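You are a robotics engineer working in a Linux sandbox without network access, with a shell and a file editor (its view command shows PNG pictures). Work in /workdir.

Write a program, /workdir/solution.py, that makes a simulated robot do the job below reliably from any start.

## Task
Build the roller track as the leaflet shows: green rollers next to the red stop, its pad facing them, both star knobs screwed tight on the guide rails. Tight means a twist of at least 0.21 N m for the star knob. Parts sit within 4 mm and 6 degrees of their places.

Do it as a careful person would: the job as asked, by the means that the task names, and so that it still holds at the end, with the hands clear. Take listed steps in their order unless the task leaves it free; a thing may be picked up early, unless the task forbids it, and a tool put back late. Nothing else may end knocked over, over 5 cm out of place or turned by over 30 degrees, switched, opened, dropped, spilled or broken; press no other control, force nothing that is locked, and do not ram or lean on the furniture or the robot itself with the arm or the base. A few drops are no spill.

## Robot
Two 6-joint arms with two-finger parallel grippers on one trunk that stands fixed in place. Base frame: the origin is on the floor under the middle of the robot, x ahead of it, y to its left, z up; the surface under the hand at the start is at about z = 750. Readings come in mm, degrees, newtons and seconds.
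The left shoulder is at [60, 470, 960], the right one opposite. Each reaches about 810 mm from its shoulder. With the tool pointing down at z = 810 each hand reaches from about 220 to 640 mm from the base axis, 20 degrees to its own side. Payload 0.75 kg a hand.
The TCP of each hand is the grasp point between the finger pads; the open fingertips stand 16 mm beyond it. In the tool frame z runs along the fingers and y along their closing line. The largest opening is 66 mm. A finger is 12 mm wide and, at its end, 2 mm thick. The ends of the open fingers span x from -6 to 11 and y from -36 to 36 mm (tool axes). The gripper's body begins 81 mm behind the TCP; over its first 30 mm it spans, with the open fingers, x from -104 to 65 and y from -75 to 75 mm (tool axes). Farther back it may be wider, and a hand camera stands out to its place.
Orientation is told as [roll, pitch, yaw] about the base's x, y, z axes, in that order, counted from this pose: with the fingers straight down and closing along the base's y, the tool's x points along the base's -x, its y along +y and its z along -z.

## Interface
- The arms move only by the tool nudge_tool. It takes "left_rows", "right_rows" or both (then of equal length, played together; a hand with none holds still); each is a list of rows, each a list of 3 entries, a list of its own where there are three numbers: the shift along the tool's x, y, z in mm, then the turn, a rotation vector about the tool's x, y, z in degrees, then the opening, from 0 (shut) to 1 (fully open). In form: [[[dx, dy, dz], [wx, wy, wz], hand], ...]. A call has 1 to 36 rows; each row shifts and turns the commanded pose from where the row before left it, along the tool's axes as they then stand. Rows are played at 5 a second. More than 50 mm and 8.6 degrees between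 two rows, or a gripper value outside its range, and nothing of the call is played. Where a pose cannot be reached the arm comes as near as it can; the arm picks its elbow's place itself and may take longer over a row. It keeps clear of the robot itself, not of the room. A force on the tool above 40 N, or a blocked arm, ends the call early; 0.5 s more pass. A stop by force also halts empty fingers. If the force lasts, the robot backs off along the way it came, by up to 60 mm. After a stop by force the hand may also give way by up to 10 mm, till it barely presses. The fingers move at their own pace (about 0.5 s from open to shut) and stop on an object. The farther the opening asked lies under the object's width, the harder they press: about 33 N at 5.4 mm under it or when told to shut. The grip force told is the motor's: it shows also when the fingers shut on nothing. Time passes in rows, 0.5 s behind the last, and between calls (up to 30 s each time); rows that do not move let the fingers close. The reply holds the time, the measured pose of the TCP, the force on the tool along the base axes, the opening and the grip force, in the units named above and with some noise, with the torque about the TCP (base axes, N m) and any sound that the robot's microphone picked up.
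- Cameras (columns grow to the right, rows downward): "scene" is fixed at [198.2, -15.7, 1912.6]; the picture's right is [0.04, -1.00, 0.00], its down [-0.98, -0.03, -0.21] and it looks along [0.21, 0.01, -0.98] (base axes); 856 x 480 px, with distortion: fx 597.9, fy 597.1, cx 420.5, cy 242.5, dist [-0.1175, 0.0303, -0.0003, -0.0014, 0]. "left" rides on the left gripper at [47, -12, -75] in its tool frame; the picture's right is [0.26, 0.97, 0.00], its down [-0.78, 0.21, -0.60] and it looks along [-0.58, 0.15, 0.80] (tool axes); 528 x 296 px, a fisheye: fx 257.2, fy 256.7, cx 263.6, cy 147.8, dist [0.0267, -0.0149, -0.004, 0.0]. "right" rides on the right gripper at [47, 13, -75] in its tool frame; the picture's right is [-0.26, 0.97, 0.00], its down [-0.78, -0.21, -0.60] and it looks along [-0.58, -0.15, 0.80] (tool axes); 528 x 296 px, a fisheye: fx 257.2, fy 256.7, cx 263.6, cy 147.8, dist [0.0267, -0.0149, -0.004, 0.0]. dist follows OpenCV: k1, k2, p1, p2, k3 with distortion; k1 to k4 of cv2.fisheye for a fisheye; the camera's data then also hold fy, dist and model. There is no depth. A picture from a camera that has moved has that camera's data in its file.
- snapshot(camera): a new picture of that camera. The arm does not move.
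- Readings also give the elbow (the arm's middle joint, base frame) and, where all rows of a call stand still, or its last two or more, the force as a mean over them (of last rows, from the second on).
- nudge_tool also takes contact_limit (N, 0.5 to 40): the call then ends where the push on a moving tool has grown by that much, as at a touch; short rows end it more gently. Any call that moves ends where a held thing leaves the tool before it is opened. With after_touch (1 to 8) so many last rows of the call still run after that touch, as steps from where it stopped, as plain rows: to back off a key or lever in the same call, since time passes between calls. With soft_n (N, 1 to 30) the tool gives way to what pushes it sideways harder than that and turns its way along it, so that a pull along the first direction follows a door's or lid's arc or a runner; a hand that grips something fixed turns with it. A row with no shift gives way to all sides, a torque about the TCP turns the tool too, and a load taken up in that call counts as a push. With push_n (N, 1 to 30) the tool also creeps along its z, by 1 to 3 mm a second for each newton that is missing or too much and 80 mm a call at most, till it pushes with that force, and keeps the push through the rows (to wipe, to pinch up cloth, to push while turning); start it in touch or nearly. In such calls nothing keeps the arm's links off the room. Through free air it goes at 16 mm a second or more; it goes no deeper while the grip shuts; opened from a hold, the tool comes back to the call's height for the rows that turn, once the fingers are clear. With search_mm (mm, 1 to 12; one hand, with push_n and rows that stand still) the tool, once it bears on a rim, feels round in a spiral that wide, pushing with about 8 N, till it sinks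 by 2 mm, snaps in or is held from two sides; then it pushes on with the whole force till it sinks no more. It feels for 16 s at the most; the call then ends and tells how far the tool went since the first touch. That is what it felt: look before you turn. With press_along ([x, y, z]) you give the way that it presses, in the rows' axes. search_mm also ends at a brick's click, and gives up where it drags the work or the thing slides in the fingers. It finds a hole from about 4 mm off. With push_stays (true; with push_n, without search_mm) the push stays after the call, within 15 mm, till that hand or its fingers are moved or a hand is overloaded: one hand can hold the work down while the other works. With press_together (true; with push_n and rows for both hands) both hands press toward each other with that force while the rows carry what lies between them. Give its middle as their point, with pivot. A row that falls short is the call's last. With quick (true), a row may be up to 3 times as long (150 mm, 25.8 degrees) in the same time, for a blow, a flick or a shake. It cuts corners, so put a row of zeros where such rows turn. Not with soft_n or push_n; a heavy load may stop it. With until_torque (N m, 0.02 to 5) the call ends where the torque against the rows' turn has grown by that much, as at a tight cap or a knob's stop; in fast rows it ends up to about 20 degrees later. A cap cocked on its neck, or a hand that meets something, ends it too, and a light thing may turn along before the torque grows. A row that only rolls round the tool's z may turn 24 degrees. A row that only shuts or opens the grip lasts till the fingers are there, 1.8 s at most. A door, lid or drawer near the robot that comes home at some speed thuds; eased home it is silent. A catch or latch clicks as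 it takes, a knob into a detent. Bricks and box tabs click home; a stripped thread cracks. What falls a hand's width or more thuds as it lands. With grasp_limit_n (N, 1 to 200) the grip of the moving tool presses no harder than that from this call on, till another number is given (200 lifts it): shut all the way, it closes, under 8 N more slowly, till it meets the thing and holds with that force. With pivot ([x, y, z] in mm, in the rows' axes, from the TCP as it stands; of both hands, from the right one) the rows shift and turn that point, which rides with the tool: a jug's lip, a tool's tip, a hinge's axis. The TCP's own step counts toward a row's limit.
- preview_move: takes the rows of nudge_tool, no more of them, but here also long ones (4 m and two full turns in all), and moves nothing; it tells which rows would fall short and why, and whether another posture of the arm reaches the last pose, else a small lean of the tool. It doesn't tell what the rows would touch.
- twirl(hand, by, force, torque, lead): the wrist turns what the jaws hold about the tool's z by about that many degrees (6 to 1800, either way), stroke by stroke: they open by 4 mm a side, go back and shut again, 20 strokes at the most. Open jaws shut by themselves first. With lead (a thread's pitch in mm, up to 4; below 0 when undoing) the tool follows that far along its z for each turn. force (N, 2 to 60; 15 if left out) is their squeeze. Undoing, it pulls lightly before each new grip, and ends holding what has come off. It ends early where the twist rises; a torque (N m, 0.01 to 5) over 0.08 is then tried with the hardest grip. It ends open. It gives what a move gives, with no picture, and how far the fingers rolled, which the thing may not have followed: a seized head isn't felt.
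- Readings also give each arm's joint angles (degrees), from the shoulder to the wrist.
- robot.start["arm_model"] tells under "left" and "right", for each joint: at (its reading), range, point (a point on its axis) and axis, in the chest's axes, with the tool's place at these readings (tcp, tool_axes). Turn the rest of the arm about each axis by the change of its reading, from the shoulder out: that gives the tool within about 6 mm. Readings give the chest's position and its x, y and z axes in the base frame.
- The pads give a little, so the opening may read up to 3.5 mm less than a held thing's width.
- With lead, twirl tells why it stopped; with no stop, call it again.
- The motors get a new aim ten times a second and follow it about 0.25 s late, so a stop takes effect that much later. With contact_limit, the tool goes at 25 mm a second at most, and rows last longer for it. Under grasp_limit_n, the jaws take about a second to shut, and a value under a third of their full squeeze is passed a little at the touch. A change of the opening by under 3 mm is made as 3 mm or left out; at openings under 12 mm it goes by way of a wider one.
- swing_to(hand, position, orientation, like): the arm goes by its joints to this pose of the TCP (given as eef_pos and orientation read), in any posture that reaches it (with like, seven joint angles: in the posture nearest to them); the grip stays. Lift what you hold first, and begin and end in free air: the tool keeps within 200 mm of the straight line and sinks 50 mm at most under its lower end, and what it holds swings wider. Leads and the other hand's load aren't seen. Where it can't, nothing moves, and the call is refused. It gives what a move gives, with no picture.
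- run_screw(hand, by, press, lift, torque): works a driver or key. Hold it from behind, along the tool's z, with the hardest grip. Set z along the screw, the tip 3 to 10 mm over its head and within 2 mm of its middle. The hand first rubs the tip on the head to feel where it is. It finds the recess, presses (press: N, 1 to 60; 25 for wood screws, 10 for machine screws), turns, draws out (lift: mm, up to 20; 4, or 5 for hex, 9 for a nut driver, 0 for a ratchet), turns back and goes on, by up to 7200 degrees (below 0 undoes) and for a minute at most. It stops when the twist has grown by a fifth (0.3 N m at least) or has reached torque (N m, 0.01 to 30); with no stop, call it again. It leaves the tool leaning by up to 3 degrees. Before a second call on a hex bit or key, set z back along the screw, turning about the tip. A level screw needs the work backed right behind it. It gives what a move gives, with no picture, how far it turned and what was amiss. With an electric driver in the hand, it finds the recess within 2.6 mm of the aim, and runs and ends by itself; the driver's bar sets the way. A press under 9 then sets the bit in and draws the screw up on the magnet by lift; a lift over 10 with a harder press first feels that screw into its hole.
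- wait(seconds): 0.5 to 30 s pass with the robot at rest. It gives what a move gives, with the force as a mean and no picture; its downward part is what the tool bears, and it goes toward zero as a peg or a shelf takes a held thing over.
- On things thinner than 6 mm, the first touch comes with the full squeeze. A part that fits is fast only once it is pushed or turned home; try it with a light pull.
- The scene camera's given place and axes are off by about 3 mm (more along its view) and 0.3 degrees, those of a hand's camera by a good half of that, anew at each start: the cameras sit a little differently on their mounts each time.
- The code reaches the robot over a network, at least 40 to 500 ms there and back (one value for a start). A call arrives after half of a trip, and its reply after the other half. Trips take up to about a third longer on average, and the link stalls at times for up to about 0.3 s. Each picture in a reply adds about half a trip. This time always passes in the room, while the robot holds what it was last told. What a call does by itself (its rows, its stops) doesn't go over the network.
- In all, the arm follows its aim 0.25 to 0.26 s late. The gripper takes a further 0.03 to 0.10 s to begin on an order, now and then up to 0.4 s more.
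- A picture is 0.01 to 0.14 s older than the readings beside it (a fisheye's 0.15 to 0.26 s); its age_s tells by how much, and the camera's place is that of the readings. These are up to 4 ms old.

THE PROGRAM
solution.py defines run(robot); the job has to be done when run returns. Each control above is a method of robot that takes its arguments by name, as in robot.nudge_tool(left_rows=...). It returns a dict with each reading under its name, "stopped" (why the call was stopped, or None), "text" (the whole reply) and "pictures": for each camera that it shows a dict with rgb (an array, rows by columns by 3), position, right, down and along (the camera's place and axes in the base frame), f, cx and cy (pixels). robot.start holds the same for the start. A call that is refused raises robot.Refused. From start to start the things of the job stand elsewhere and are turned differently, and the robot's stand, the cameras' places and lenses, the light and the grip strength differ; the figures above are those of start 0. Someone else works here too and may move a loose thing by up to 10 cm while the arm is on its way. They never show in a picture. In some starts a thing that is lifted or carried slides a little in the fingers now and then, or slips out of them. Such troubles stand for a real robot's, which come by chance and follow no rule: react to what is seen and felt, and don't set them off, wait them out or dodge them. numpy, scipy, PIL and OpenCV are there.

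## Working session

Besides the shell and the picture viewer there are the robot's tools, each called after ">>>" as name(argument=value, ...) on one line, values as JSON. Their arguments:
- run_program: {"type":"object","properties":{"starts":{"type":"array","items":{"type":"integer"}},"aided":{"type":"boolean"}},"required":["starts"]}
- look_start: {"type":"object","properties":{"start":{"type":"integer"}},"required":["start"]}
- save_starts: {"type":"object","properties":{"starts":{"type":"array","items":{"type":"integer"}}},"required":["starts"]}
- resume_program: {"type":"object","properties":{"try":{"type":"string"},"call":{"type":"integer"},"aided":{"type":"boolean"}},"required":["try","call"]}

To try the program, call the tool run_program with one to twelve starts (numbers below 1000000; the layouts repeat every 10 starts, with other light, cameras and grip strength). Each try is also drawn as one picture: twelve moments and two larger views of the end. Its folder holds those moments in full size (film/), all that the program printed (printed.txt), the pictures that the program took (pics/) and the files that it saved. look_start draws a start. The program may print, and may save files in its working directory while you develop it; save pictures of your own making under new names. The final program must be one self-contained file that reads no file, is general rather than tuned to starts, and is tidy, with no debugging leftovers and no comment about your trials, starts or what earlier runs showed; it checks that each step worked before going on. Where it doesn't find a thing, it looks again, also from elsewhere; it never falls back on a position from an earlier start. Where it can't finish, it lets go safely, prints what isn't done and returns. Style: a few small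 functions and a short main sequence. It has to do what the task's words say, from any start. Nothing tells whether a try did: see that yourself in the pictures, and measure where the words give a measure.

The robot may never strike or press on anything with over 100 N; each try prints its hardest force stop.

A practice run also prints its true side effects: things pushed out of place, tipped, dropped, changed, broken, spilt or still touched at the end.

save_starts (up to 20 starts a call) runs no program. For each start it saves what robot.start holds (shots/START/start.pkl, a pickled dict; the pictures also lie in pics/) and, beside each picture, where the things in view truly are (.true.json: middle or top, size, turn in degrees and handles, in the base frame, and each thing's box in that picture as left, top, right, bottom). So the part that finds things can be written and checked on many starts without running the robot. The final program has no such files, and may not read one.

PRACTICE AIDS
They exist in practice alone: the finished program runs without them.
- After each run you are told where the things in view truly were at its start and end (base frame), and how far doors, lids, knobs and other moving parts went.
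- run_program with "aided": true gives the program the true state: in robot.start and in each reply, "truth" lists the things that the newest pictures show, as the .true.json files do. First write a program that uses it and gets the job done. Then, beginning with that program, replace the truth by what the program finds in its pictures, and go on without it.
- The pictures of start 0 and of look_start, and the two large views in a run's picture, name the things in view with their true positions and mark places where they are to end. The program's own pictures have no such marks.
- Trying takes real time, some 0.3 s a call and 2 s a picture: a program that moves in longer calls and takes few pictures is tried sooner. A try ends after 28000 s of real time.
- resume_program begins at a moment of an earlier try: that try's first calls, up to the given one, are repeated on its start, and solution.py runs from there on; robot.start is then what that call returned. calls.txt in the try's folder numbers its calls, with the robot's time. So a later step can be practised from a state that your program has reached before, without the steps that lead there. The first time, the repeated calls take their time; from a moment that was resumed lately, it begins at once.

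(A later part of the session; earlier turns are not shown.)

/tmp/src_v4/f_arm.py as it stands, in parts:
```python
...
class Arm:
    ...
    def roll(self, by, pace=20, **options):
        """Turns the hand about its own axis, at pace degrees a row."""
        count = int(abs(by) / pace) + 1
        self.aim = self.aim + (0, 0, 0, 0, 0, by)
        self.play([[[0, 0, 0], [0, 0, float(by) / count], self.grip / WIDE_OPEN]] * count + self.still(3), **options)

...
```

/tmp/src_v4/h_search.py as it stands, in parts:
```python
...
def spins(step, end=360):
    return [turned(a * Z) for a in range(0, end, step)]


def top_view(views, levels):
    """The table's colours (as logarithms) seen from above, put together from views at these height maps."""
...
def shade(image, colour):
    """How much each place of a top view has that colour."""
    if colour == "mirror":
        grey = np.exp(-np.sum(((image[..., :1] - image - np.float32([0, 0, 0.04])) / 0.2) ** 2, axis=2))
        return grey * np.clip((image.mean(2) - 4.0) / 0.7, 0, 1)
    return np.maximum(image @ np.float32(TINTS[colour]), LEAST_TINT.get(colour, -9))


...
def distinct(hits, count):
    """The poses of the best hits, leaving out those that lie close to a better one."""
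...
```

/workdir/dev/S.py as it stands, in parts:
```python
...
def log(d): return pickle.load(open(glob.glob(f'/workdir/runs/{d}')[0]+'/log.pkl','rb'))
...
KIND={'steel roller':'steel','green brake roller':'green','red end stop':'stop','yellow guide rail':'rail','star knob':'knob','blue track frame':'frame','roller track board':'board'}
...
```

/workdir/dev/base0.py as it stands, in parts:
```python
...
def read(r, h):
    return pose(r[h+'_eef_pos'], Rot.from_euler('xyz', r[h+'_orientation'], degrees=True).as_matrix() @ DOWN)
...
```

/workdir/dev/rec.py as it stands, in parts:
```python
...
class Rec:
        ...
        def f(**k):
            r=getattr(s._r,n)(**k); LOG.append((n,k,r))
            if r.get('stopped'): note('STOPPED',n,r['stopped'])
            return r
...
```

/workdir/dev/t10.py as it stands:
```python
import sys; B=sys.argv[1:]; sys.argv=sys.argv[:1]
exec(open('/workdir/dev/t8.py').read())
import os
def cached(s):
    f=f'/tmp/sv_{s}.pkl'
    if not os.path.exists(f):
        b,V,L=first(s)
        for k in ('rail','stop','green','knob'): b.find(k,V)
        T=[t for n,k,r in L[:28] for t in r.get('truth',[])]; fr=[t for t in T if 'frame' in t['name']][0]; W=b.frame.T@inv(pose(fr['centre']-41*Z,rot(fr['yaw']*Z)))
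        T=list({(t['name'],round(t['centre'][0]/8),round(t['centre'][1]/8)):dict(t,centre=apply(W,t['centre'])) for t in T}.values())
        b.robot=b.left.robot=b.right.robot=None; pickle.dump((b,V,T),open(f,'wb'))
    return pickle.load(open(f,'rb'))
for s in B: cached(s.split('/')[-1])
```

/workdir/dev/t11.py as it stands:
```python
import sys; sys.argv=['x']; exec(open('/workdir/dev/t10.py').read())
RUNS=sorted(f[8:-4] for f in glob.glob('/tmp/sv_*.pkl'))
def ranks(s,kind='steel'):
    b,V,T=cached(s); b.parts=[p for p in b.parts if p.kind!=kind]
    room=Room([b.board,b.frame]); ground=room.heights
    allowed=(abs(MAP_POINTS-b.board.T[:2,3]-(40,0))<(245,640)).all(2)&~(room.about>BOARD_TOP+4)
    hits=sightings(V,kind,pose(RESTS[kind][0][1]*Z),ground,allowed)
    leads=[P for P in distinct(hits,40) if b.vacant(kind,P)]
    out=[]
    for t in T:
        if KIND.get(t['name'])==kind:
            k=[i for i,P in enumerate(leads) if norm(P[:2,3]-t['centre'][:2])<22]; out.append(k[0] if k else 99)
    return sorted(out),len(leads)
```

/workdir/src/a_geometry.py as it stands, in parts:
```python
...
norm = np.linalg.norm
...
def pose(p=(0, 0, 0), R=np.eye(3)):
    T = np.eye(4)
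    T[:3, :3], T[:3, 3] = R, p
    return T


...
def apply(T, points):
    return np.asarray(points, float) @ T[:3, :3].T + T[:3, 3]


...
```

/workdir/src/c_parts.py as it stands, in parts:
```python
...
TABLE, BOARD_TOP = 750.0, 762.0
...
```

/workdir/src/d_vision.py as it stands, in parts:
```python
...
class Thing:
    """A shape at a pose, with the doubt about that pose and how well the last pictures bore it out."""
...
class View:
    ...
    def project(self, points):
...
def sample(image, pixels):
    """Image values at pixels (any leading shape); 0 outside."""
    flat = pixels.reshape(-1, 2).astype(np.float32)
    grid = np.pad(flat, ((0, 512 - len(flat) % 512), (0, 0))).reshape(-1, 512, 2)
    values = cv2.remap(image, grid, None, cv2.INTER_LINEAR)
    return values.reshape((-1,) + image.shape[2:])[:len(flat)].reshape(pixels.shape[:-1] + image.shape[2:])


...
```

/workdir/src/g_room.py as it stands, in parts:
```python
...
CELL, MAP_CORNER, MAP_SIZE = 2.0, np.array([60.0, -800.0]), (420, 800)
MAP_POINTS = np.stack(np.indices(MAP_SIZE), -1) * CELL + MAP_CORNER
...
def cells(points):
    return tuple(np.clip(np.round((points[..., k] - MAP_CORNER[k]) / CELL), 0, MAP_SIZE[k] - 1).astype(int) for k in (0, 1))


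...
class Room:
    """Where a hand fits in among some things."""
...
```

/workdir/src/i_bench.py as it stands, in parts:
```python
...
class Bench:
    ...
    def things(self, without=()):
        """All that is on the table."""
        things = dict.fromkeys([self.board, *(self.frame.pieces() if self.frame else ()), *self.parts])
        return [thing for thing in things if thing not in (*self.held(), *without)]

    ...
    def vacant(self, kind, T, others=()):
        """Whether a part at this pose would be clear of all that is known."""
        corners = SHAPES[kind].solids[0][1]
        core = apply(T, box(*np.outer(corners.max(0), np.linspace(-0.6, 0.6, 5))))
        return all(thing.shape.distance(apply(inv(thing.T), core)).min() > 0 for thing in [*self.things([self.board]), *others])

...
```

View /workdir/v/a.png

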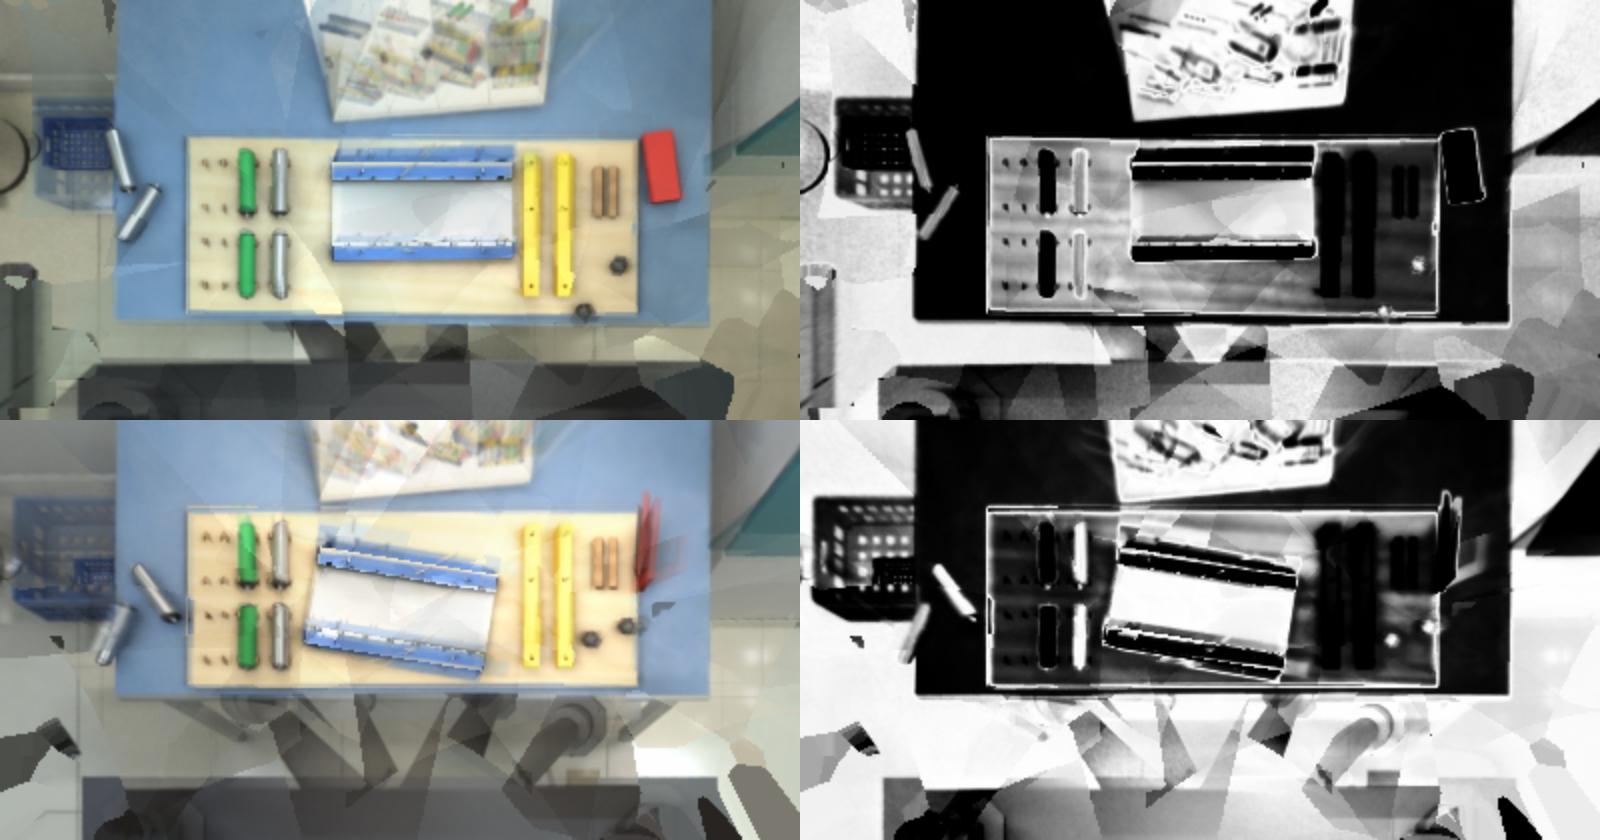

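```bash
cd /workdir/dev; cat > /tmp/x1.py <<'E'
from S import *
exec(open('t11.py').read())
def hits_of(image,T,ground,allowed,f):
    footprint=(57.3,15); grid=np.dstack([*np.mgrid[-720:720:3,-720:720:3],np.zeros((480,480))]); hits=[]
    for spin in spins(8,180):
        points=apply(spin,grid)+480*X
        plan=sample(image,np.clip((points[...,:2]-MAP_CORNER)/CELL/2,0,np.subtract(image.shape[:2],1))[...,::-1])
        scores=f(plan,np.round(np.divide(footprint,3)).astype(int))
        peaks=(scores==cv2.dilate(scores,np.ones((15,15))))&(scores>-6.5)&allowed[cells(points)]
        hits+=[(score,pose(spot+ground[cells(spot)]*Z)@spin@T) for score,spot in zip(scores[peaks],points[peaks])]
    return hits
def so2(plan,half):
    scores=0
    for axis,side in itertools.product((0,1),(1,-1)):
        strips=cv2.blur(plan,(3,2*half[0]+1) if axis else (2*half[1]+1,3))
        contrast=norm(np.roll(strips,side*(half[axis]-2),axis)-np.roll(strips,side*(half[axis]+3),axis),axis=2)
        scores+=np.log(0.1+contrast/(contrast+0.3))
    return scores
out={}
for s in RUNS[int(os.environ['K'])::2]:
    b,V,T=cached(s); b.parts=[p for p in b.parts if p.kind!='steel']
    room=Room([b.board,b.frame]); ground=room.heights
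    allowed=(abs(MAP_POINTS-b.board.T[:2,3]-(40,0))<(245,640)).all(2)&~(room.about>BOARD_TOP+4)
    im=top_view(V,[ground+12]); ch=im-im.mean(2,keepdims=True)
    bg=cv2.medianBlur(np.uint8(np.clip(im*42,0,255)),31)/np.float32(42); d=im-bg; dc=d-d.mean(2,keepdims=True)*0.6
    A=(pose(15*Z),ground,allowed)
    H=dict(grey=hits_of(shade(im,'mirror'),*A,standing_out),blue=hits_of(shade(im,'blue'),*A,standing_out),wood=hits_of(shade(im,'wood'),*A,standing_out),
       odd=hits_of(norm(dc,axis=2)*2,*A,standing_out),odd1=hits_of(norm(d,axis=2),*A,standing_out),vec=hits_of(ch*2+im*0.3,*A,so2))
    o=[]
    for name in ('grey','odd','odd1','vec','grey+blue+wood','grey+odd','grey+vec'):
        leads=[P for P in distinct(sum((H[k] for k in name.split('+')),[]),40) if b.vacant('steel',P)]
        o.append(name+str(sorted(next((i for i,P in enumerate(leads) if norm(P[:2,3]-t['centre'][:2])<22),99) for t in T if KIND.get(t['name'])=='steel')[2:]))
    print(s,*o)
E
export OMP_NUM_THREADS=1; (K=0 PYTHONPATH=. python3 /tmp/x1.py & K=1 PYTHONPATH=. python3 /tmp/x1.py; wait) | sort
```

```text
Traceback (most recent call last):
Traceback (most recent call last):
  File "/tmp/x1.py", line 1, in <module>
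    from S import *
  File "/workdir/dev/S.py", line 3, in <module>
    for _f in sorted(glob.glob('/workdir/src/[a-z]_*.py')): exec(compile(open(_f).read(),_f,'exec'))
                                                            ~~~~^^^^^^^^^^^^^^^^^^^^^^^^^^^^^^^^^^^^
  File "/workdir/src/a_geometry.py", line 11, in <module>
    import cv2
ModuleNotFoundError: No module named 'cv2'
  File "/tmp/x1.py", line 1, in <module>
    from S import *
  File "/workdir/dev/S.py", line 3, in <module>
    for _f in sorted(glob.glob('/workdir/src/[a-z]_*.py')): exec(compile(open(_f).read(),_f,'exec'))
                                                            ~~~~^^^^^^^^^^^^^^^^^^^^^^^^^^^^^^^^^^^^
  File "/workdir/src/a_geometry.py", line 11, in <module>
    import cv2
ModuleNotFoundError: No module named 'cv2'
```

```bash
cd /workdir/dev; cat > two <<'E'
#!/bin/bash
cd /workdir/dev; export OMP_NUM_THREADS=1 OPENBLAS_NUM_THREADS=1; (K=0 timeout 560 python3 - < $1 & K=1 timeout 560 python3 - < $1; wait)
E
chmod +x two; ./two /tmp/x1.py | sort
```

```text
008_start20 grey[2, 5] odd[99, 99] odd1[99, 99] vec[99, 99] grey+blue+wood[2, 5] grey+odd[3, 6] grey+vec[5, 99]
008_start21 grey[2, 5] odd[7, 99] odd1[5, 12] vec[99, 99] grey+blue+wood[2, 5] grey+odd[2, 5] grey+vec[2, 99]
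008_start22 grey[2, 3] odd[99, 99] odd1[99, 99] vec[99, 99] grey+blue+wood[2, 3] grey+odd[2, 3] grey+vec[2, 6]
008_start23 grey[2, 3] odd[99, 99] odd1[99, 99] vec[99, 99] grey+blue+wood[2, 3] grey+odd[2, 3] grey+vec[6, 7]
008_start24 grey[2, 4] odd[6, 99] odd1[5, 99] vec[99, 99] grey+blue+wood[2, 4] grey+odd[2, 5] grey+vec[3, 99]
008_start25 grey[2, 3] odd[99, 99] odd1[11, 99] vec[9, 12] grey+blue+wood[2, 3] grey+odd[2, 3] grey+vec[2, 4]
008_start26 grey[2, 3] odd[99, 99] odd1[99, 99] vec[99, 99] grey+blue+wood[2, 3] grey+odd[2, 3] grey+vec[3, 6]
008_start27 grey[3, 4] odd[99, 99] odd1[99, 99] vec[99, 99] grey+blue+wood[3, 4] grey+odd[3, 5] grey+vec[4, 13]
008_start28 grey[2, 3] odd[12, 99] odd1[4, 99] vec[99, 99] grey+blue+wood[2, 3] grey+odd[2, 3] grey+vec[2, 3]
008_start29 grey[2, 3] odd[99, 99] odd1[10, 99] vec[99, 99] grey+blue+wood[2, 3] grey+odd[2, 3] grey+vec[4, 6]
017_start30 grey[2, 3] odd[4, 8] odd1[2, 6] vec[99, 99] grey+blue+wood[2, 3] grey+odd[2, 3] grey+vec[5, 8]
017_start31 grey[2, 3] odd[5, 9] odd1[3, 9] vec[99, 99] grey+blue+wood[2, 3] grey+odd[2, 3] grey+vec[2, 3]
017_start32 grey[2, 4] odd[8, 99] odd1[4, 5] vec[99, 99] grey+blue+wood[2, 4] grey+odd[2, 5] grey+vec[6, 99]
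017_start33 grey[2, 29] odd[10, 99] odd1[6, 7] vec[99, 99] grey+blue+wood[2, 30] grey+odd[2, 7] grey+vec[5, 99]
017_start34 grey[2, 3] odd[99, 99] odd1[13, 16] vec[99, 99] grey+blue+wood[2, 3] grey+odd[2, 3] grey+vec[2, 5]
017_start36 grey[2, 3] odd[4, 99] odd1[5, 7] vec[99, 99] grey+blue+wood[2, 3] grey+odd[2, 3] grey+vec[2, 3]
017_start37 grey[2, 3] odd[99, 99] odd1[7, 99] vec[99, 99] grey+blue+wood[2, 3] grey+odd[2, 3] grey+vec[8, 10]
017_start38 grey[2, 3] odd[4, 5] odd1[2, 3] vec[99, 99] grey+blue+wood[2, 3] grey+odd[2, 3] grey+vec[2, 7]
017_start39 grey[2, 4] odd[99, 99] odd1[99, 99] vec[99, 99] grey+blue+wood[2, 4] grey+odd[2, 5] grey+vec[2, 99]
017_start55 grey[2, 3] odd[99, 99] odd1[2, 99] vec[99, 99] grey+blue+wood[2, 3] grey+odd[2, 3] grey+vec[3, 4]
018_start60 grey[2, 3] odd[99, 99] odd1[99, 99] vec[99, 99] grey+blue+wood[2, 3] grey+odd[2, 3] grey+vec[4, 9]
018_start61 grey[2, 99] odd[6, 99] odd1[8, 99] vec[9, 99] grey+blue+wood[2, 99] grey+odd[2, 99] grey+vec[2, 99]
018_start62 grey[2, 3] odd[11, 99] odd1[4, 8] vec[99, 99] grey+blue+wood[2, 3] grey+odd[2, 3] grey+vec[2, 3]
018_start63 grey[2, 3] odd[8, 99] odd1[3, 99] vec[99, 99] grey+blue+wood[2, 3] grey+odd[2, 3] grey+vec[4, 99]
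018_start64 grey[99, 99] odd[8, 99] odd1[5, 99] vec[99, 99] grey+blue+wood[99, 99] grey+odd[99, 99] grey+vec[99, 99]
018_start65 grey[2, 3] odd[99, 99] odd1[10, 99] vec[99, 99] grey+blue+wood[2, 3] grey+odd[2, 3] grey+vec[5, 6]
018_start66 grey[2, 3] odd[6, 7] odd1[2, 5] vec[14, 15] grey+blue+wood[2, 3] grey+odd[2, 3] grey+vec[2, 3]
018_start67 grey[2, 3] odd[99, 99] odd1[99, 99] vec[10, 12] grey+blue+wood[2, 3] grey+odd[2, 3] grey+vec[2, 4]
018_start68 grey[2, 3] odd[3, 99] odd1[2, 99] vec[99, 99] grey+blue+wood[2, 3] grey+odd[2, 3] grey+vec[8, 9]
018_start69 grey[4, 6] odd[4, 99] odd1[5, 17] vec[99, 99] grey+blue+wood[4, 6] grey+odd[4, 6] grey+vec[99, 99]
```

```bash
cd /workdir/dev; ./py <<'E'
src=open('/tmp/x1.py').read().split('out={}')[0]; exec(src)
ims=[]
for s in ('018_start64','018_start61','017_start33','008_start22'):
    b,V,T=cached(s); b.parts=[p for p in b.parts if p.kind!='steel']
    room=Room([b.board,b.frame]); ground=room.heights
    allowed=(abs(MAP_POINTS-b.board.T[:2,3]-(40,0))<(245,640)).all(2)&~(room.about>BOARD_TOP+4)
    im=top_view(V,[ground+12]); ch=im-im.mean(2,keepdims=True)
    bg=cv2.medianBlur(np.uint8(np.clip(im*42,0,255)),31)/np.float32(42); d=im-bg; dc=d-d.mean(2,keepdims=True)*0.6
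    A=(pose(15*Z),ground,allowed)
    H=dict(grey=hits_of(shade(im,'mirror'),*A,standing_out),blue=hits_of(shade(im,'blue'),*A,standing_out),odd1=hits_of(norm(d,axis=2),*A,standing_out),vec=hits_of(ch*2+im*0.3,*A,so2))
    for k,h in H.items():
        print(s,k,[round(float(max([sc for sc,P in h if norm(P[:2,3]-t['centre'][:2])<22],default=-9)),1) for t in T if KIND.get(t['name'])=='steel'],[tuple(map(int,P[:2,3])) for P in distinct(h,40)][:16],round(sorted([x for x,_ in h])[-100],1))
    print([t['centre'].round() for t in T if KIND.get(t['name'])=='steel'])
E
```

```text
018_start64 grey [-3.6, -2.0, -3.6, -1.8] [(578, 558), (731, -271), (474, 519), (296, 372), (715, -221), (603, 374), (713, -191), (293, 231), (673, 78), (709, -152), (609, -280), (479, 273), (593, -261), (332, 416), (348, 373), (584, 186)] -3.0
018_start64 blue [-4.0, -5.7, -3.4, -9.0] [(534, 303), (369, 303), (591, -181), (493, -484), (517, -592), (313, 298), (530, -486), (625, -591), (590, 68), (588, -590), (612, 604), (389, -292), (558, -601), (261, 220), (534, 237), (446, -299)] -3.9
018_start64 odd1 [-3.2, -2.3, -2.6, -2.2] [(369, 303), (528, 303), (244, 206), (243, 160), (473, 272), (573, 291), (572, 549), (602, -493), (622, 577), (501, -507), (472, 510), (575, -486), (326, 296), (331, -456), (389, -461), (547, -486)] -2.8
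018_start64 vec [-2.9, -1.8, -2.0, -1.3] [(369, 303), (537, 303), (580, -521), (549, -529), (532, -328), (598, -289), (531, -267), (586, -550), (581, 559), (332, 297), (569, 308), (476, -517), (554, -487), (489, 304), (561, -331), (363, -295)] -1.7
[array([371., 238., 777.]), array([474., 515., 765.]), array([531., 236., 777.]), array([578., 552., 765.])]
018_start61 grey [-1.3, -3.6, -1.3, -1.0] [(557, 493), (466, 238), (633, 237), (761, -659), (696, -420), (791, -217), (661, 234), (800, -134), (522, 456), (414, 412), (473, 610), (416, 231), (807, -238), (673, 177), (661, -203), (709, -263)] -2.7
018_start61 blue [-3.3, -6.2, -3.5, -6.1] [(465, 303), (630, 303), (602, 590), (465, 237), (633, 237), (389, -153), (595, -187), (352, 299), (635, -568), (353, 333), (691, -570), (649, 95), (408, 553), (575, 295), (593, 443), (560, 456)] -4.4
018_start61 odd1 [-2.6, -2.9, -2.9, -2.5] [(462, 303), (621, 303), (624, -491), (567, -499), (425, 306), (573, 278), (442, -354), (402, 287), (483, 582), (518, 310), (654, -489), (470, -355), (503, -483), (606, 282), (468, 537), (461, -397)] -2.8
018_start61 vec [-2.1, -2.7, -2.1, -1.6] [(465, 303), (633, 303), (624, -488), (416, 297), (657, 295), (656, -322), (653, -496), (656, 266), (587, 299), (557, 493), (424, 267), (667, -293), (530, 278), (691, 370), (519, 302), (406, 325)] -2.0
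[array([465., 236., 777.]), array([471., 563., 765.]), array([625., 236., 777.]), array([549., 483., 765.])]
017_start33 grey [-1.3, -2.4, -1.3, -1.4] [(462, 294), (630, 300), (702, 469), (702, 442), (761, -376), (777, 171), (757, 195), (529, 479), (695, 45), (659, -105), (412, 285), (810, 42), (658, 300), (785, 201), (750, 126), (822, -61)] -2.8
017_start33 blue [-3.1, -6.4, -3.1, -6.0] [(462, 360), (627, 363), (642, -122), (627, 300), (462, 294), (750, -238), (639, -149), (804, -242), (569, -307), (658, -51), (714, 145), (672, 11), (686, 134), (568, 366), (728, -254), (533, -313)] -4.1
017_start33 odd1 [-2.1, -1.5, -2.3, -2.2] [(460, 368), (619, 363), (488, 492), (384, -395), (696, -322), (570, 667), (674, 491), (637, -336), (676, -301), (503, -294), (408, 358), (337, 140), (417, 303), (461, 304), (673, 465), (454, -300)] -2.6
017_start33 vec [-2.1, -2.6, -1.8, -2.6] [(462, 360), (630, 363), (687, -311), (426, -231), (684, -235), (698, -279), (778, -301), (718, -320), (624, -264), (457, -215), (637, -98), (731, -286), (656, 364), (404, -194), (658, -237), (416, 368)] -1.6
[array([461., 296., 777.]), array([499., 479., 777.]), array([621., 296., 777.]), array([689., 471., 777.])]
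008_start22 grey [-1.4, -1.3, -1.8, -1.4] [(377, 492), (374, 293), (537, 423), (539, 290), (620, 44), (589, -424), (618, -131), (435, 251), (254, -485), (734, 16), (584, -124), (709, 0), (707, -89), (589, 93), (733, 656), (480, 217)] -2.9
008_start22 blue [-3.2, -4.8, -3.3, -2.8] [(372, 357), (537, 357), (534, 423), (559, -432), (490, -512), (372, 291), (519, -538), (539, 290), (639, -546), (637, -20), (308, -445), (522, 636), (601, -565), (314, 355), (420, -438), (264, 104)] -4.1
008_start22 odd1 [-3.5, -2.5, -2.0, -3.9] [(369, 360), (531, 360), (543, -495), (521, 302), (292, 452), (428, 365), (323, 351), (551, -523), (520, -358), (359, -299), (445, 331), (478, -444), (568, 361), (584, -540), (354, 479), (302, 310)] -2.8
008_start22 vec [-2.1, -2.3, -2.1, -1.8] [(372, 357), (518, -487), (537, 357), (547, -481), (522, -463), (573, -512), (589, -538), (508, -429), (588, -488), (329, 360), (567, 354), (537, -289), (497, -502), (552, -259), (490, 358), (330, -241)] -1.8
[array([371., 291., 777.]), array([374., 480., 776.]), array([531., 292., 777.]), array([531., 422., 777.])]
```

```bash
cd /workdir/dev; python3 - <<'E'
s=open('/tmp/x1.py').read().split('out={}')[0]
s+='''
def so3(plan,half):
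    scores=0
    for axis,side in itertools.product((0,1),(1,-1)):
        strips=cv2.blur(plan,(3,2*half[0]+1) if axis else (2*half[1]+1,3))
        inside=np.minimum(np.roll(strips,side*(half[axis]-2),axis),strips+0.1)
        contrast=np.maximum(inside-np.roll(strips,side*(half[axis]+3),axis),0).max(2)
        scores+=np.log(0.1+contrast/(contrast+0.3))
    return scores
for s in RUNS[int(os.environ['K'])::2]:
    b,V,T=cached(s); b.parts=[p for p in b.parts if p.kind!='steel']
    room=Room([b.board,b.frame]); ground=room.heights
    full=Room(b.things()+[Thing('leaflet',b.home)])
    allowed=(abs(MAP_POINTS-b.board.T[:2,3]-(40,0))<(245,640)).all(2)&~(full.about>BOARD_TOP+4)
    im=top_view(V,[ground+12]); ch=im-im.mean(2,keepdims=True)
    bg=cv2.medianBlur(np.uint8(np.clip(im*42,0,255)),31)/np.float32(42); d=im-bg
    A=(pose(15*Z),ground,allowed)
    H=dict(grey=hits_of(shade(im,'mirror'),*A,standing_out),odd1=hits_of(norm(d,axis=2),*A,standing_out),vec=hits_of(ch*2+im*0.3,*A,so2),
      m1=hits_of(np.dstack([shade(im,'mirror'),norm(d,axis=2)]),*A,so3),sum=hits_of(shade(im,'mirror')+norm(d,axis=2),*A,standing_out),
      m2=hits_of(np.dstack([shade(im,'mirror'),2*shade(im,'blue')]),*A,so3))
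    o=[]
    for name in ('grey','odd1','vec','m1','m2','sum','grey+odd1','grey+vec'):
        leads=[P for P in distinct(sum((H[k] for k in name.split('+')),[]),60) if b.vacant('steel',P)]
        o.append(name+str(sorted(next((i for i,P in enumerate(leads) if norm(P[:2,3]-t['centre'][:2])<22),99) for t in T if KIND.get(t['name'])=='steel')[2:]))
    print(s,*o)
'''
open('/tmp/x2.py','w').write(s)
E
./two /tmp/x2.py | sort
```

```text
008_start20 grey[2, 5] odd1[19, 99] vec[99, 99] m1[3, 6] m2[3, 9] sum[3, 4] grey+odd1[3, 6] grey+vec[5, 29]
008_start21 grey[2, 5] odd1[5, 11] vec[19, 99] m1[2, 3] m2[2, 4] sum[2, 4] grey+odd1[2, 3] grey+vec[2, 30]
008_start22 grey[2, 3] odd1[22, 99] vec[23, 29] m1[2, 3] m2[2, 4] sum[2, 3] grey+odd1[2, 3] grey+vec[2, 6]
008_start23 grey[2, 3] odd1[99, 99] vec[99, 99] m1[2, 3] m2[2, 4] sum[2, 3] grey+odd1[2, 3] grey+vec[6, 7]
008_start24 grey[2, 4] odd1[5, 99] vec[13, 17] m1[2, 3] m2[3, 5] sum[2, 3] grey+odd1[2, 6] grey+vec[3, 13]
008_start25 grey[2, 3] odd1[9, 99] vec[8, 11] m1[2, 3] m2[2, 3] sum[2, 3] grey+odd1[2, 3] grey+vec[2, 4]
008_start26 grey[2, 3] odd1[32, 99] vec[22, 99] m1[2, 3] m2[2, 4] sum[2, 4] grey+odd1[2, 3] grey+vec[3, 5]
008_start27 grey[3, 4] odd1[99, 99] vec[18, 99] m1[3, 6] m2[4, 6] sum[2, 12] grey+odd1[3, 6] grey+vec[4, 13]
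008_start28 grey[2, 3] odd1[4, 26] vec[99, 99] m1[2, 3] m2[2, 3] sum[2, 3] grey+odd1[2, 3] grey+vec[2, 3]
008_start29 grey[2, 3] odd1[10, 16] vec[99, 99] m1[2, 3] m2[2, 3] sum[2, 4] grey+odd1[2, 3] grey+vec[4, 6]
017_start30 grey[2, 3] odd1[2, 6] vec[22, 99] m1[2, 3] m2[2, 4] sum[2, 3] grey+odd1[2, 3] grey+vec[5, 8]
017_start31 grey[2, 3] odd1[3, 8] vec[10, 99] m1[2, 3] m2[2, 3] sum[2, 3] grey+odd1[2, 3] grey+vec[2, 3]
017_start32 grey[2, 4] odd1[4, 5] vec[14, 99] m1[2, 3] m2[3, 4] sum[2, 3] grey+odd1[2, 5] grey+vec[6, 16]
017_start33 grey[2, 20] odd1[6, 7] vec[99, 99] m1[2, 3] m2[3, 26] sum[3, 4] grey+odd1[2, 3] grey+vec[4, 99]
017_start34 grey[2, 3] odd1[12, 15] vec[19, 20] m1[2, 3] m2[2, 3] sum[2, 3] grey+odd1[2, 3] grey+vec[2, 5]
017_start36 grey[2, 3] odd1[5, 7] vec[17, 20] m1[2, 3] m2[2, 3] sum[2, 3] grey+odd1[2, 3] grey+vec[2, 3]
017_start37 grey[2, 3] odd1[7, 99] vec[99, 99] m1[2, 3] m2[3, 4] sum[2, 3] grey+odd1[2, 3] grey+vec[8, 10]
017_start38 grey[2, 3] odd1[2, 3] vec[18, 99] m1[2, 3] m2[2, 4] sum[2, 3] grey+odd1[2, 3] grey+vec[2, 7]
017_start39 grey[2, 4] odd1[99, 99] vec[23, 99] m1[2, 5] m2[2, 5] sum[2, 3] grey+odd1[2, 5] grey+vec[2, 12]
017_start55 grey[2, 3] odd1[2, 99] vec[18, 99] m1[2, 3] m2[2, 3] sum[2, 5] grey+odd1[2, 3] grey+vec[3, 4]
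018_start60 grey[2, 3] odd1[99, 99] vec[99, 99] m1[2, 3] m2[2, 4] sum[2, 3] grey+odd1[2, 3] grey+vec[4, 9]
018_start61 grey[2, 99] odd1[8, 99] vec[9, 99] m1[2, 4] m2[2, 18] sum[2, 7] grey+odd1[2, 99] grey+vec[2, 99]
018_start62 grey[2, 3] odd1[3, 7] vec[99, 99] m1[2, 3] m2[2, 3] sum[2, 3] grey+odd1[2, 3] grey+vec[2, 3]
018_start63 grey[2, 3] odd1[3, 20] vec[99, 99] m1[2, 3] m2[2, 6] sum[2, 3] grey+odd1[2, 3] grey+vec[4, 10]
018_start64 grey[99, 99] odd1[5, 14] vec[14, 99] m1[10, 99] m2[6, 99] sum[21, 99] grey+odd1[8, 99] grey+vec[14, 99]
018_start65 grey[2, 3] odd1[8, 13] vec[20, 24] m1[2, 3] m2[3, 4] sum[2, 3] grey+odd1[2, 3] grey+vec[5, 6]
018_start66 grey[2, 3] odd1[2, 3] vec[13, 14] m1[2, 3] m2[2, 3] sum[2, 3] grey+odd1[2, 3] grey+vec[2, 3]
018_start67 grey[2, 3] odd1[19, 20] vec[11, 13] m1[2, 3] m2[2, 3] sum[2, 6] grey+odd1[2, 3] grey+vec[2, 4]
018_start68 grey[2, 3] odd1[2, 13] vec[21, 32] m1[2, 3] m2[3, 4] sum[2, 3] grey+odd1[2, 3] grey+vec[8, 9]
018_start69 grey[3, 5] odd1[4, 14] vec[99, 99] m1[3, 4] m2[5, 10] sum[2, 4] grey+odd1[3, 5] grey+vec[17, 99]
```

```bash
cd /workdir/dev; python3 - <<'E'
s=open('/tmp/x2.py').read()
s=s.replace("    im=top_view(V,[ground+12]); ch","""    pts=np.dstack([MAP_POINTS,ground])[::8,::8][((full.far<BOARD_TOP+4)&(ground>TABLE+6))[::8,::8]]; meds=[]
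    for v in V:
        px=v.project(pts); ok=sample(v.free,px)>0
        if ok.sum()>20:
            m=np.median(sample(v.rgb,px[ok]),axis=0); meds.append(m); g=np.float32([235,218,170])/m; v.rgb=v.rgb*np.float32(g/g.mean())
    im=top_view(V,[ground+12]); ch""").replace("print(s,*o)","print(s,*o,meds[0].round(),meds[2].round(),meds[-1].round())").replace("('grey','odd1','vec','m1','m2','sum','grey+odd1','grey+vec')","('grey','m1','sum','grey+odd1')")
open('/tmp/x3.py','w').write(s)
E
./two /tmp/x3.py | sort
```

```text
008_start20 grey[3, 4] m1[4, 5] sum[3, 4] grey+odd1[4, 5] [212. 197. 162.] [211. 194. 163.] [214. 193. 153.]
008_start21 grey[2, 99] m1[2, 4] sum[3, 23] grey+odd1[2, 4] [179. 152. 113.] [206. 179. 133.] [200. 173. 126.]
008_start22 grey[2, 3] m1[2, 3] sum[2, 3] grey+odd1[2, 3] [233. 212. 163.] [239. 212. 162.] [254. 235. 172.]
008_start23 grey[2, 5] m1[2, 7] sum[2, 4] grey+odd1[2, 7] [218. 196. 148.] [216. 190. 145.] [218. 193. 155.]
008_start24 grey[2, 7] m1[2, 3] sum[2, 3] grey+odd1[2, 7] [234. 204. 154.] [236. 213. 168.] [230. 193. 143.]
008_start25 grey[2, 4] m1[2, 3] sum[2, 3] grey+odd1[2, 4] [212. 190. 149.] [218. 188. 147.] [209. 187. 147.]
008_start26 grey[2, 3] m1[2, 3] sum[2, 4] grey+odd1[2, 3] [204. 180. 139.] [200. 187. 149.] [197. 185. 150.]
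008_start27 grey[3, 4] m1[4, 6] sum[2, 10] grey+odd1[4, 6] [213. 191. 142.] [222. 198. 159.] [223. 199. 153.]
008_start28 grey[2, 3] m1[2, 3] sum[2, 3] grey+odd1[2, 3] [223. 207. 164.] [235. 213. 160.] [201. 181. 136.]
008_start29 grey[2, 3] m1[3, 5] sum[2, 8] grey+odd1[3, 6] [215. 203. 158.] [233. 209. 158.] [188. 171. 128.]
017_start30 grey[2, 3] m1[2, 3] sum[2, 3] grey+odd1[2, 3] [219. 188. 139.] [221. 191. 138.] [225. 197. 152.]
017_start31 grey[2, 4] m1[2, 3] sum[2, 3] grey+odd1[2, 4] [217. 190. 151.] [226. 198. 151.] [209. 189. 160.]
017_start32 grey[2, 3] m1[2, 3] sum[2, 3] grey+odd1[2, 3] [233. 209. 159.] [237. 203. 152.] [218. 189. 134.]
017_start33 grey[2, 5] m1[2, 3] sum[2, 99] grey+odd1[2, 3] [230. 208. 167.] [246. 229. 185.] [233. 198. 153.]
017_start34 grey[2, 3] m1[2, 3] sum[2, 3] grey+odd1[2, 3] [219. 191. 143.] [195. 175. 134.] [207. 187. 150.]
017_start36 grey[2, 3] m1[2, 3] sum[2, 3] grey+odd1[2, 3] [221. 198. 156.] [212. 192. 152.] [200. 183. 152.]
017_start37 grey[2, 3] m1[2, 3] sum[2, 3] grey+odd1[2, 3] [168. 156. 116.] [167. 164. 136.] [150. 143. 121.]
017_start38 grey[2, 3] m1[2, 3] sum[2, 3] grey+odd1[2, 3] [234. 214. 172.] [241. 215. 170.] [206. 182. 142.]
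017_start39 grey[2, 3] m1[2, 4] sum[2, 3] grey+odd1[2, 4] [209. 194. 156.] [160. 144. 113.] [176. 168. 144.]
017_start55 grey[2, 3] m1[2, 3] sum[2, 4] grey+odd1[2, 3] [225. 201. 157.] [149. 138. 107.] [233. 218. 175.]
018_start60 grey[2, 3] m1[2, 3] sum[2, 3] grey+odd1[2, 3] [188. 166. 130.] [177. 163. 141.] [179. 169. 149.]
018_start61 grey[2, 20] m1[2, 3] sum[3, 4] grey+odd1[2, 99] [254. 246. 209.] [221. 200. 157.] [255. 254. 205.]
018_start62 grey[2, 3] m1[2, 3] sum[2, 3] grey+odd1[2, 3] [218. 193. 149.] [192. 172. 132.] [208. 186. 145.]
018_start63 grey[2, 4] m1[2, 4] sum[2, 3] grey+odd1[2, 4] [202. 179. 139.] [212. 195. 151.] [205. 183. 148.]
018_start64 grey[2, 3] m1[2, 3] sum[2, 3] grey+odd1[2, 3] [248. 234. 189.] [212. 213. 177.] [204. 188. 151.]
018_start65 grey[2, 3] m1[2, 3] sum[2, 3] grey+odd1[2, 3] [179. 168. 134.] [152. 144. 117.] [181. 167. 130.]
018_start66 grey[2, 3] m1[2, 3] sum[2, 3] grey+odd1[2, 3] [225. 203. 159.] [227. 205. 156.] [254. 247. 195.]
018_start67 grey[2, 3] m1[2, 5] sum[2, 3] grey+odd1[2, 4] [237. 222. 179.] [231. 209. 172.] [203. 186. 157.]
018_start68 grey[2, 10] m1[2, 3] sum[2, 3] grey+odd1[2, 3] [228. 204. 157.] [234. 198. 150.] [235. 208. 164.]
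018_start69 grey[2, 3] m1[2, 3] sum[2, 3] grey+odd1[2, 3] [207. 187. 151.] [192. 179. 147.] [169. 159. 131.]
```

```bash
cd /workdir/dev; grep -h -E "slid|slide" ../runs/018_start69/notes.txt | cut -c1-150; ./py <<'E'
for s in range(60,70):
    L=log(f'018_start{s}'); o=[]
    for name in ('frame','board'):
        T=[t for n,k,r in L for t in r.get('truth',[]) if name in t['name']]
        o.append((name,(np.subtract(T[-1]['centre'],T[0]['centre']))[:2],T[-1]['yaw']-T[0]['yaw']))
    print(s,o)
E
```

```text
245 slide [445.5 -24.6] [382. -60.] [np.float64(127.99699498325212), np.float64(-124.17337588530253)]
263   slid [ 5.5 3.5 -0.3 0.2 -0.2 1.1] [285.8 80.8 815. ] [ 248.2 -171. 816.3]
264   slid [ 0.8 -0. -0.3 0.2 -0.2 0.5] [282.4 77.7 815.1] [ 242.3 -173.4 816.6]
471 slide [395.6 -52.2] [432.5 -24.1] [np.float64(127.99699498325212), np.float64(-124.17337588530253)]
487   slid [-7.8 -4.9 -0.3 -0. -0.1 -0.8] [315.7 103.3 814.3] [ 267.5 -145.8 815.6]
488   slid [-2.5 -0.8 -0.3 -0. -0.1 -1.5] [322.8 108.1 814.8] [ 271.6 -140.4 815.5]
60 [('frame', array([-13.,  -2.]), 0.0), ('board', array([-9.,  1.]), 0.0)]
61 [('frame', array([-20.,  -2.]), 0.0), ('board', array([-15.,   0.]), 0.0)]
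62 [('frame', array([1., 1.]), 0.0), ('board', array([1., 1.]), 0.0)]
63 [('frame', array([-17.,  -4.]), 0.0), ('board', array([-13.,  -1.]), 0.0)]
64 [('frame', array([-20.,  -2.]), -1.0), ('board', array([-16.,   1.]), 0.0)]
65 [('frame', array([-14.,  -4.]), -1.0), ('board', array([-11.,  -2.]), -1.0)]
66 [('frame', array([-16.,  -2.]), 0.0), ('board', array([-12.,   0.]), -1.0)]
67 [('frame', array([-20.,  -7.]), 0.0), ('board', array([-16.,  -2.]), 0.0)]
68 [('frame', array([-17.,   0.]), 0.0), ('board', array([-15.,   1.]), 0.0)]
69 [('frame', array([-28.,  -8.]), -2.0), ('board', array([-15.,  -2.]), -1.0)]
```

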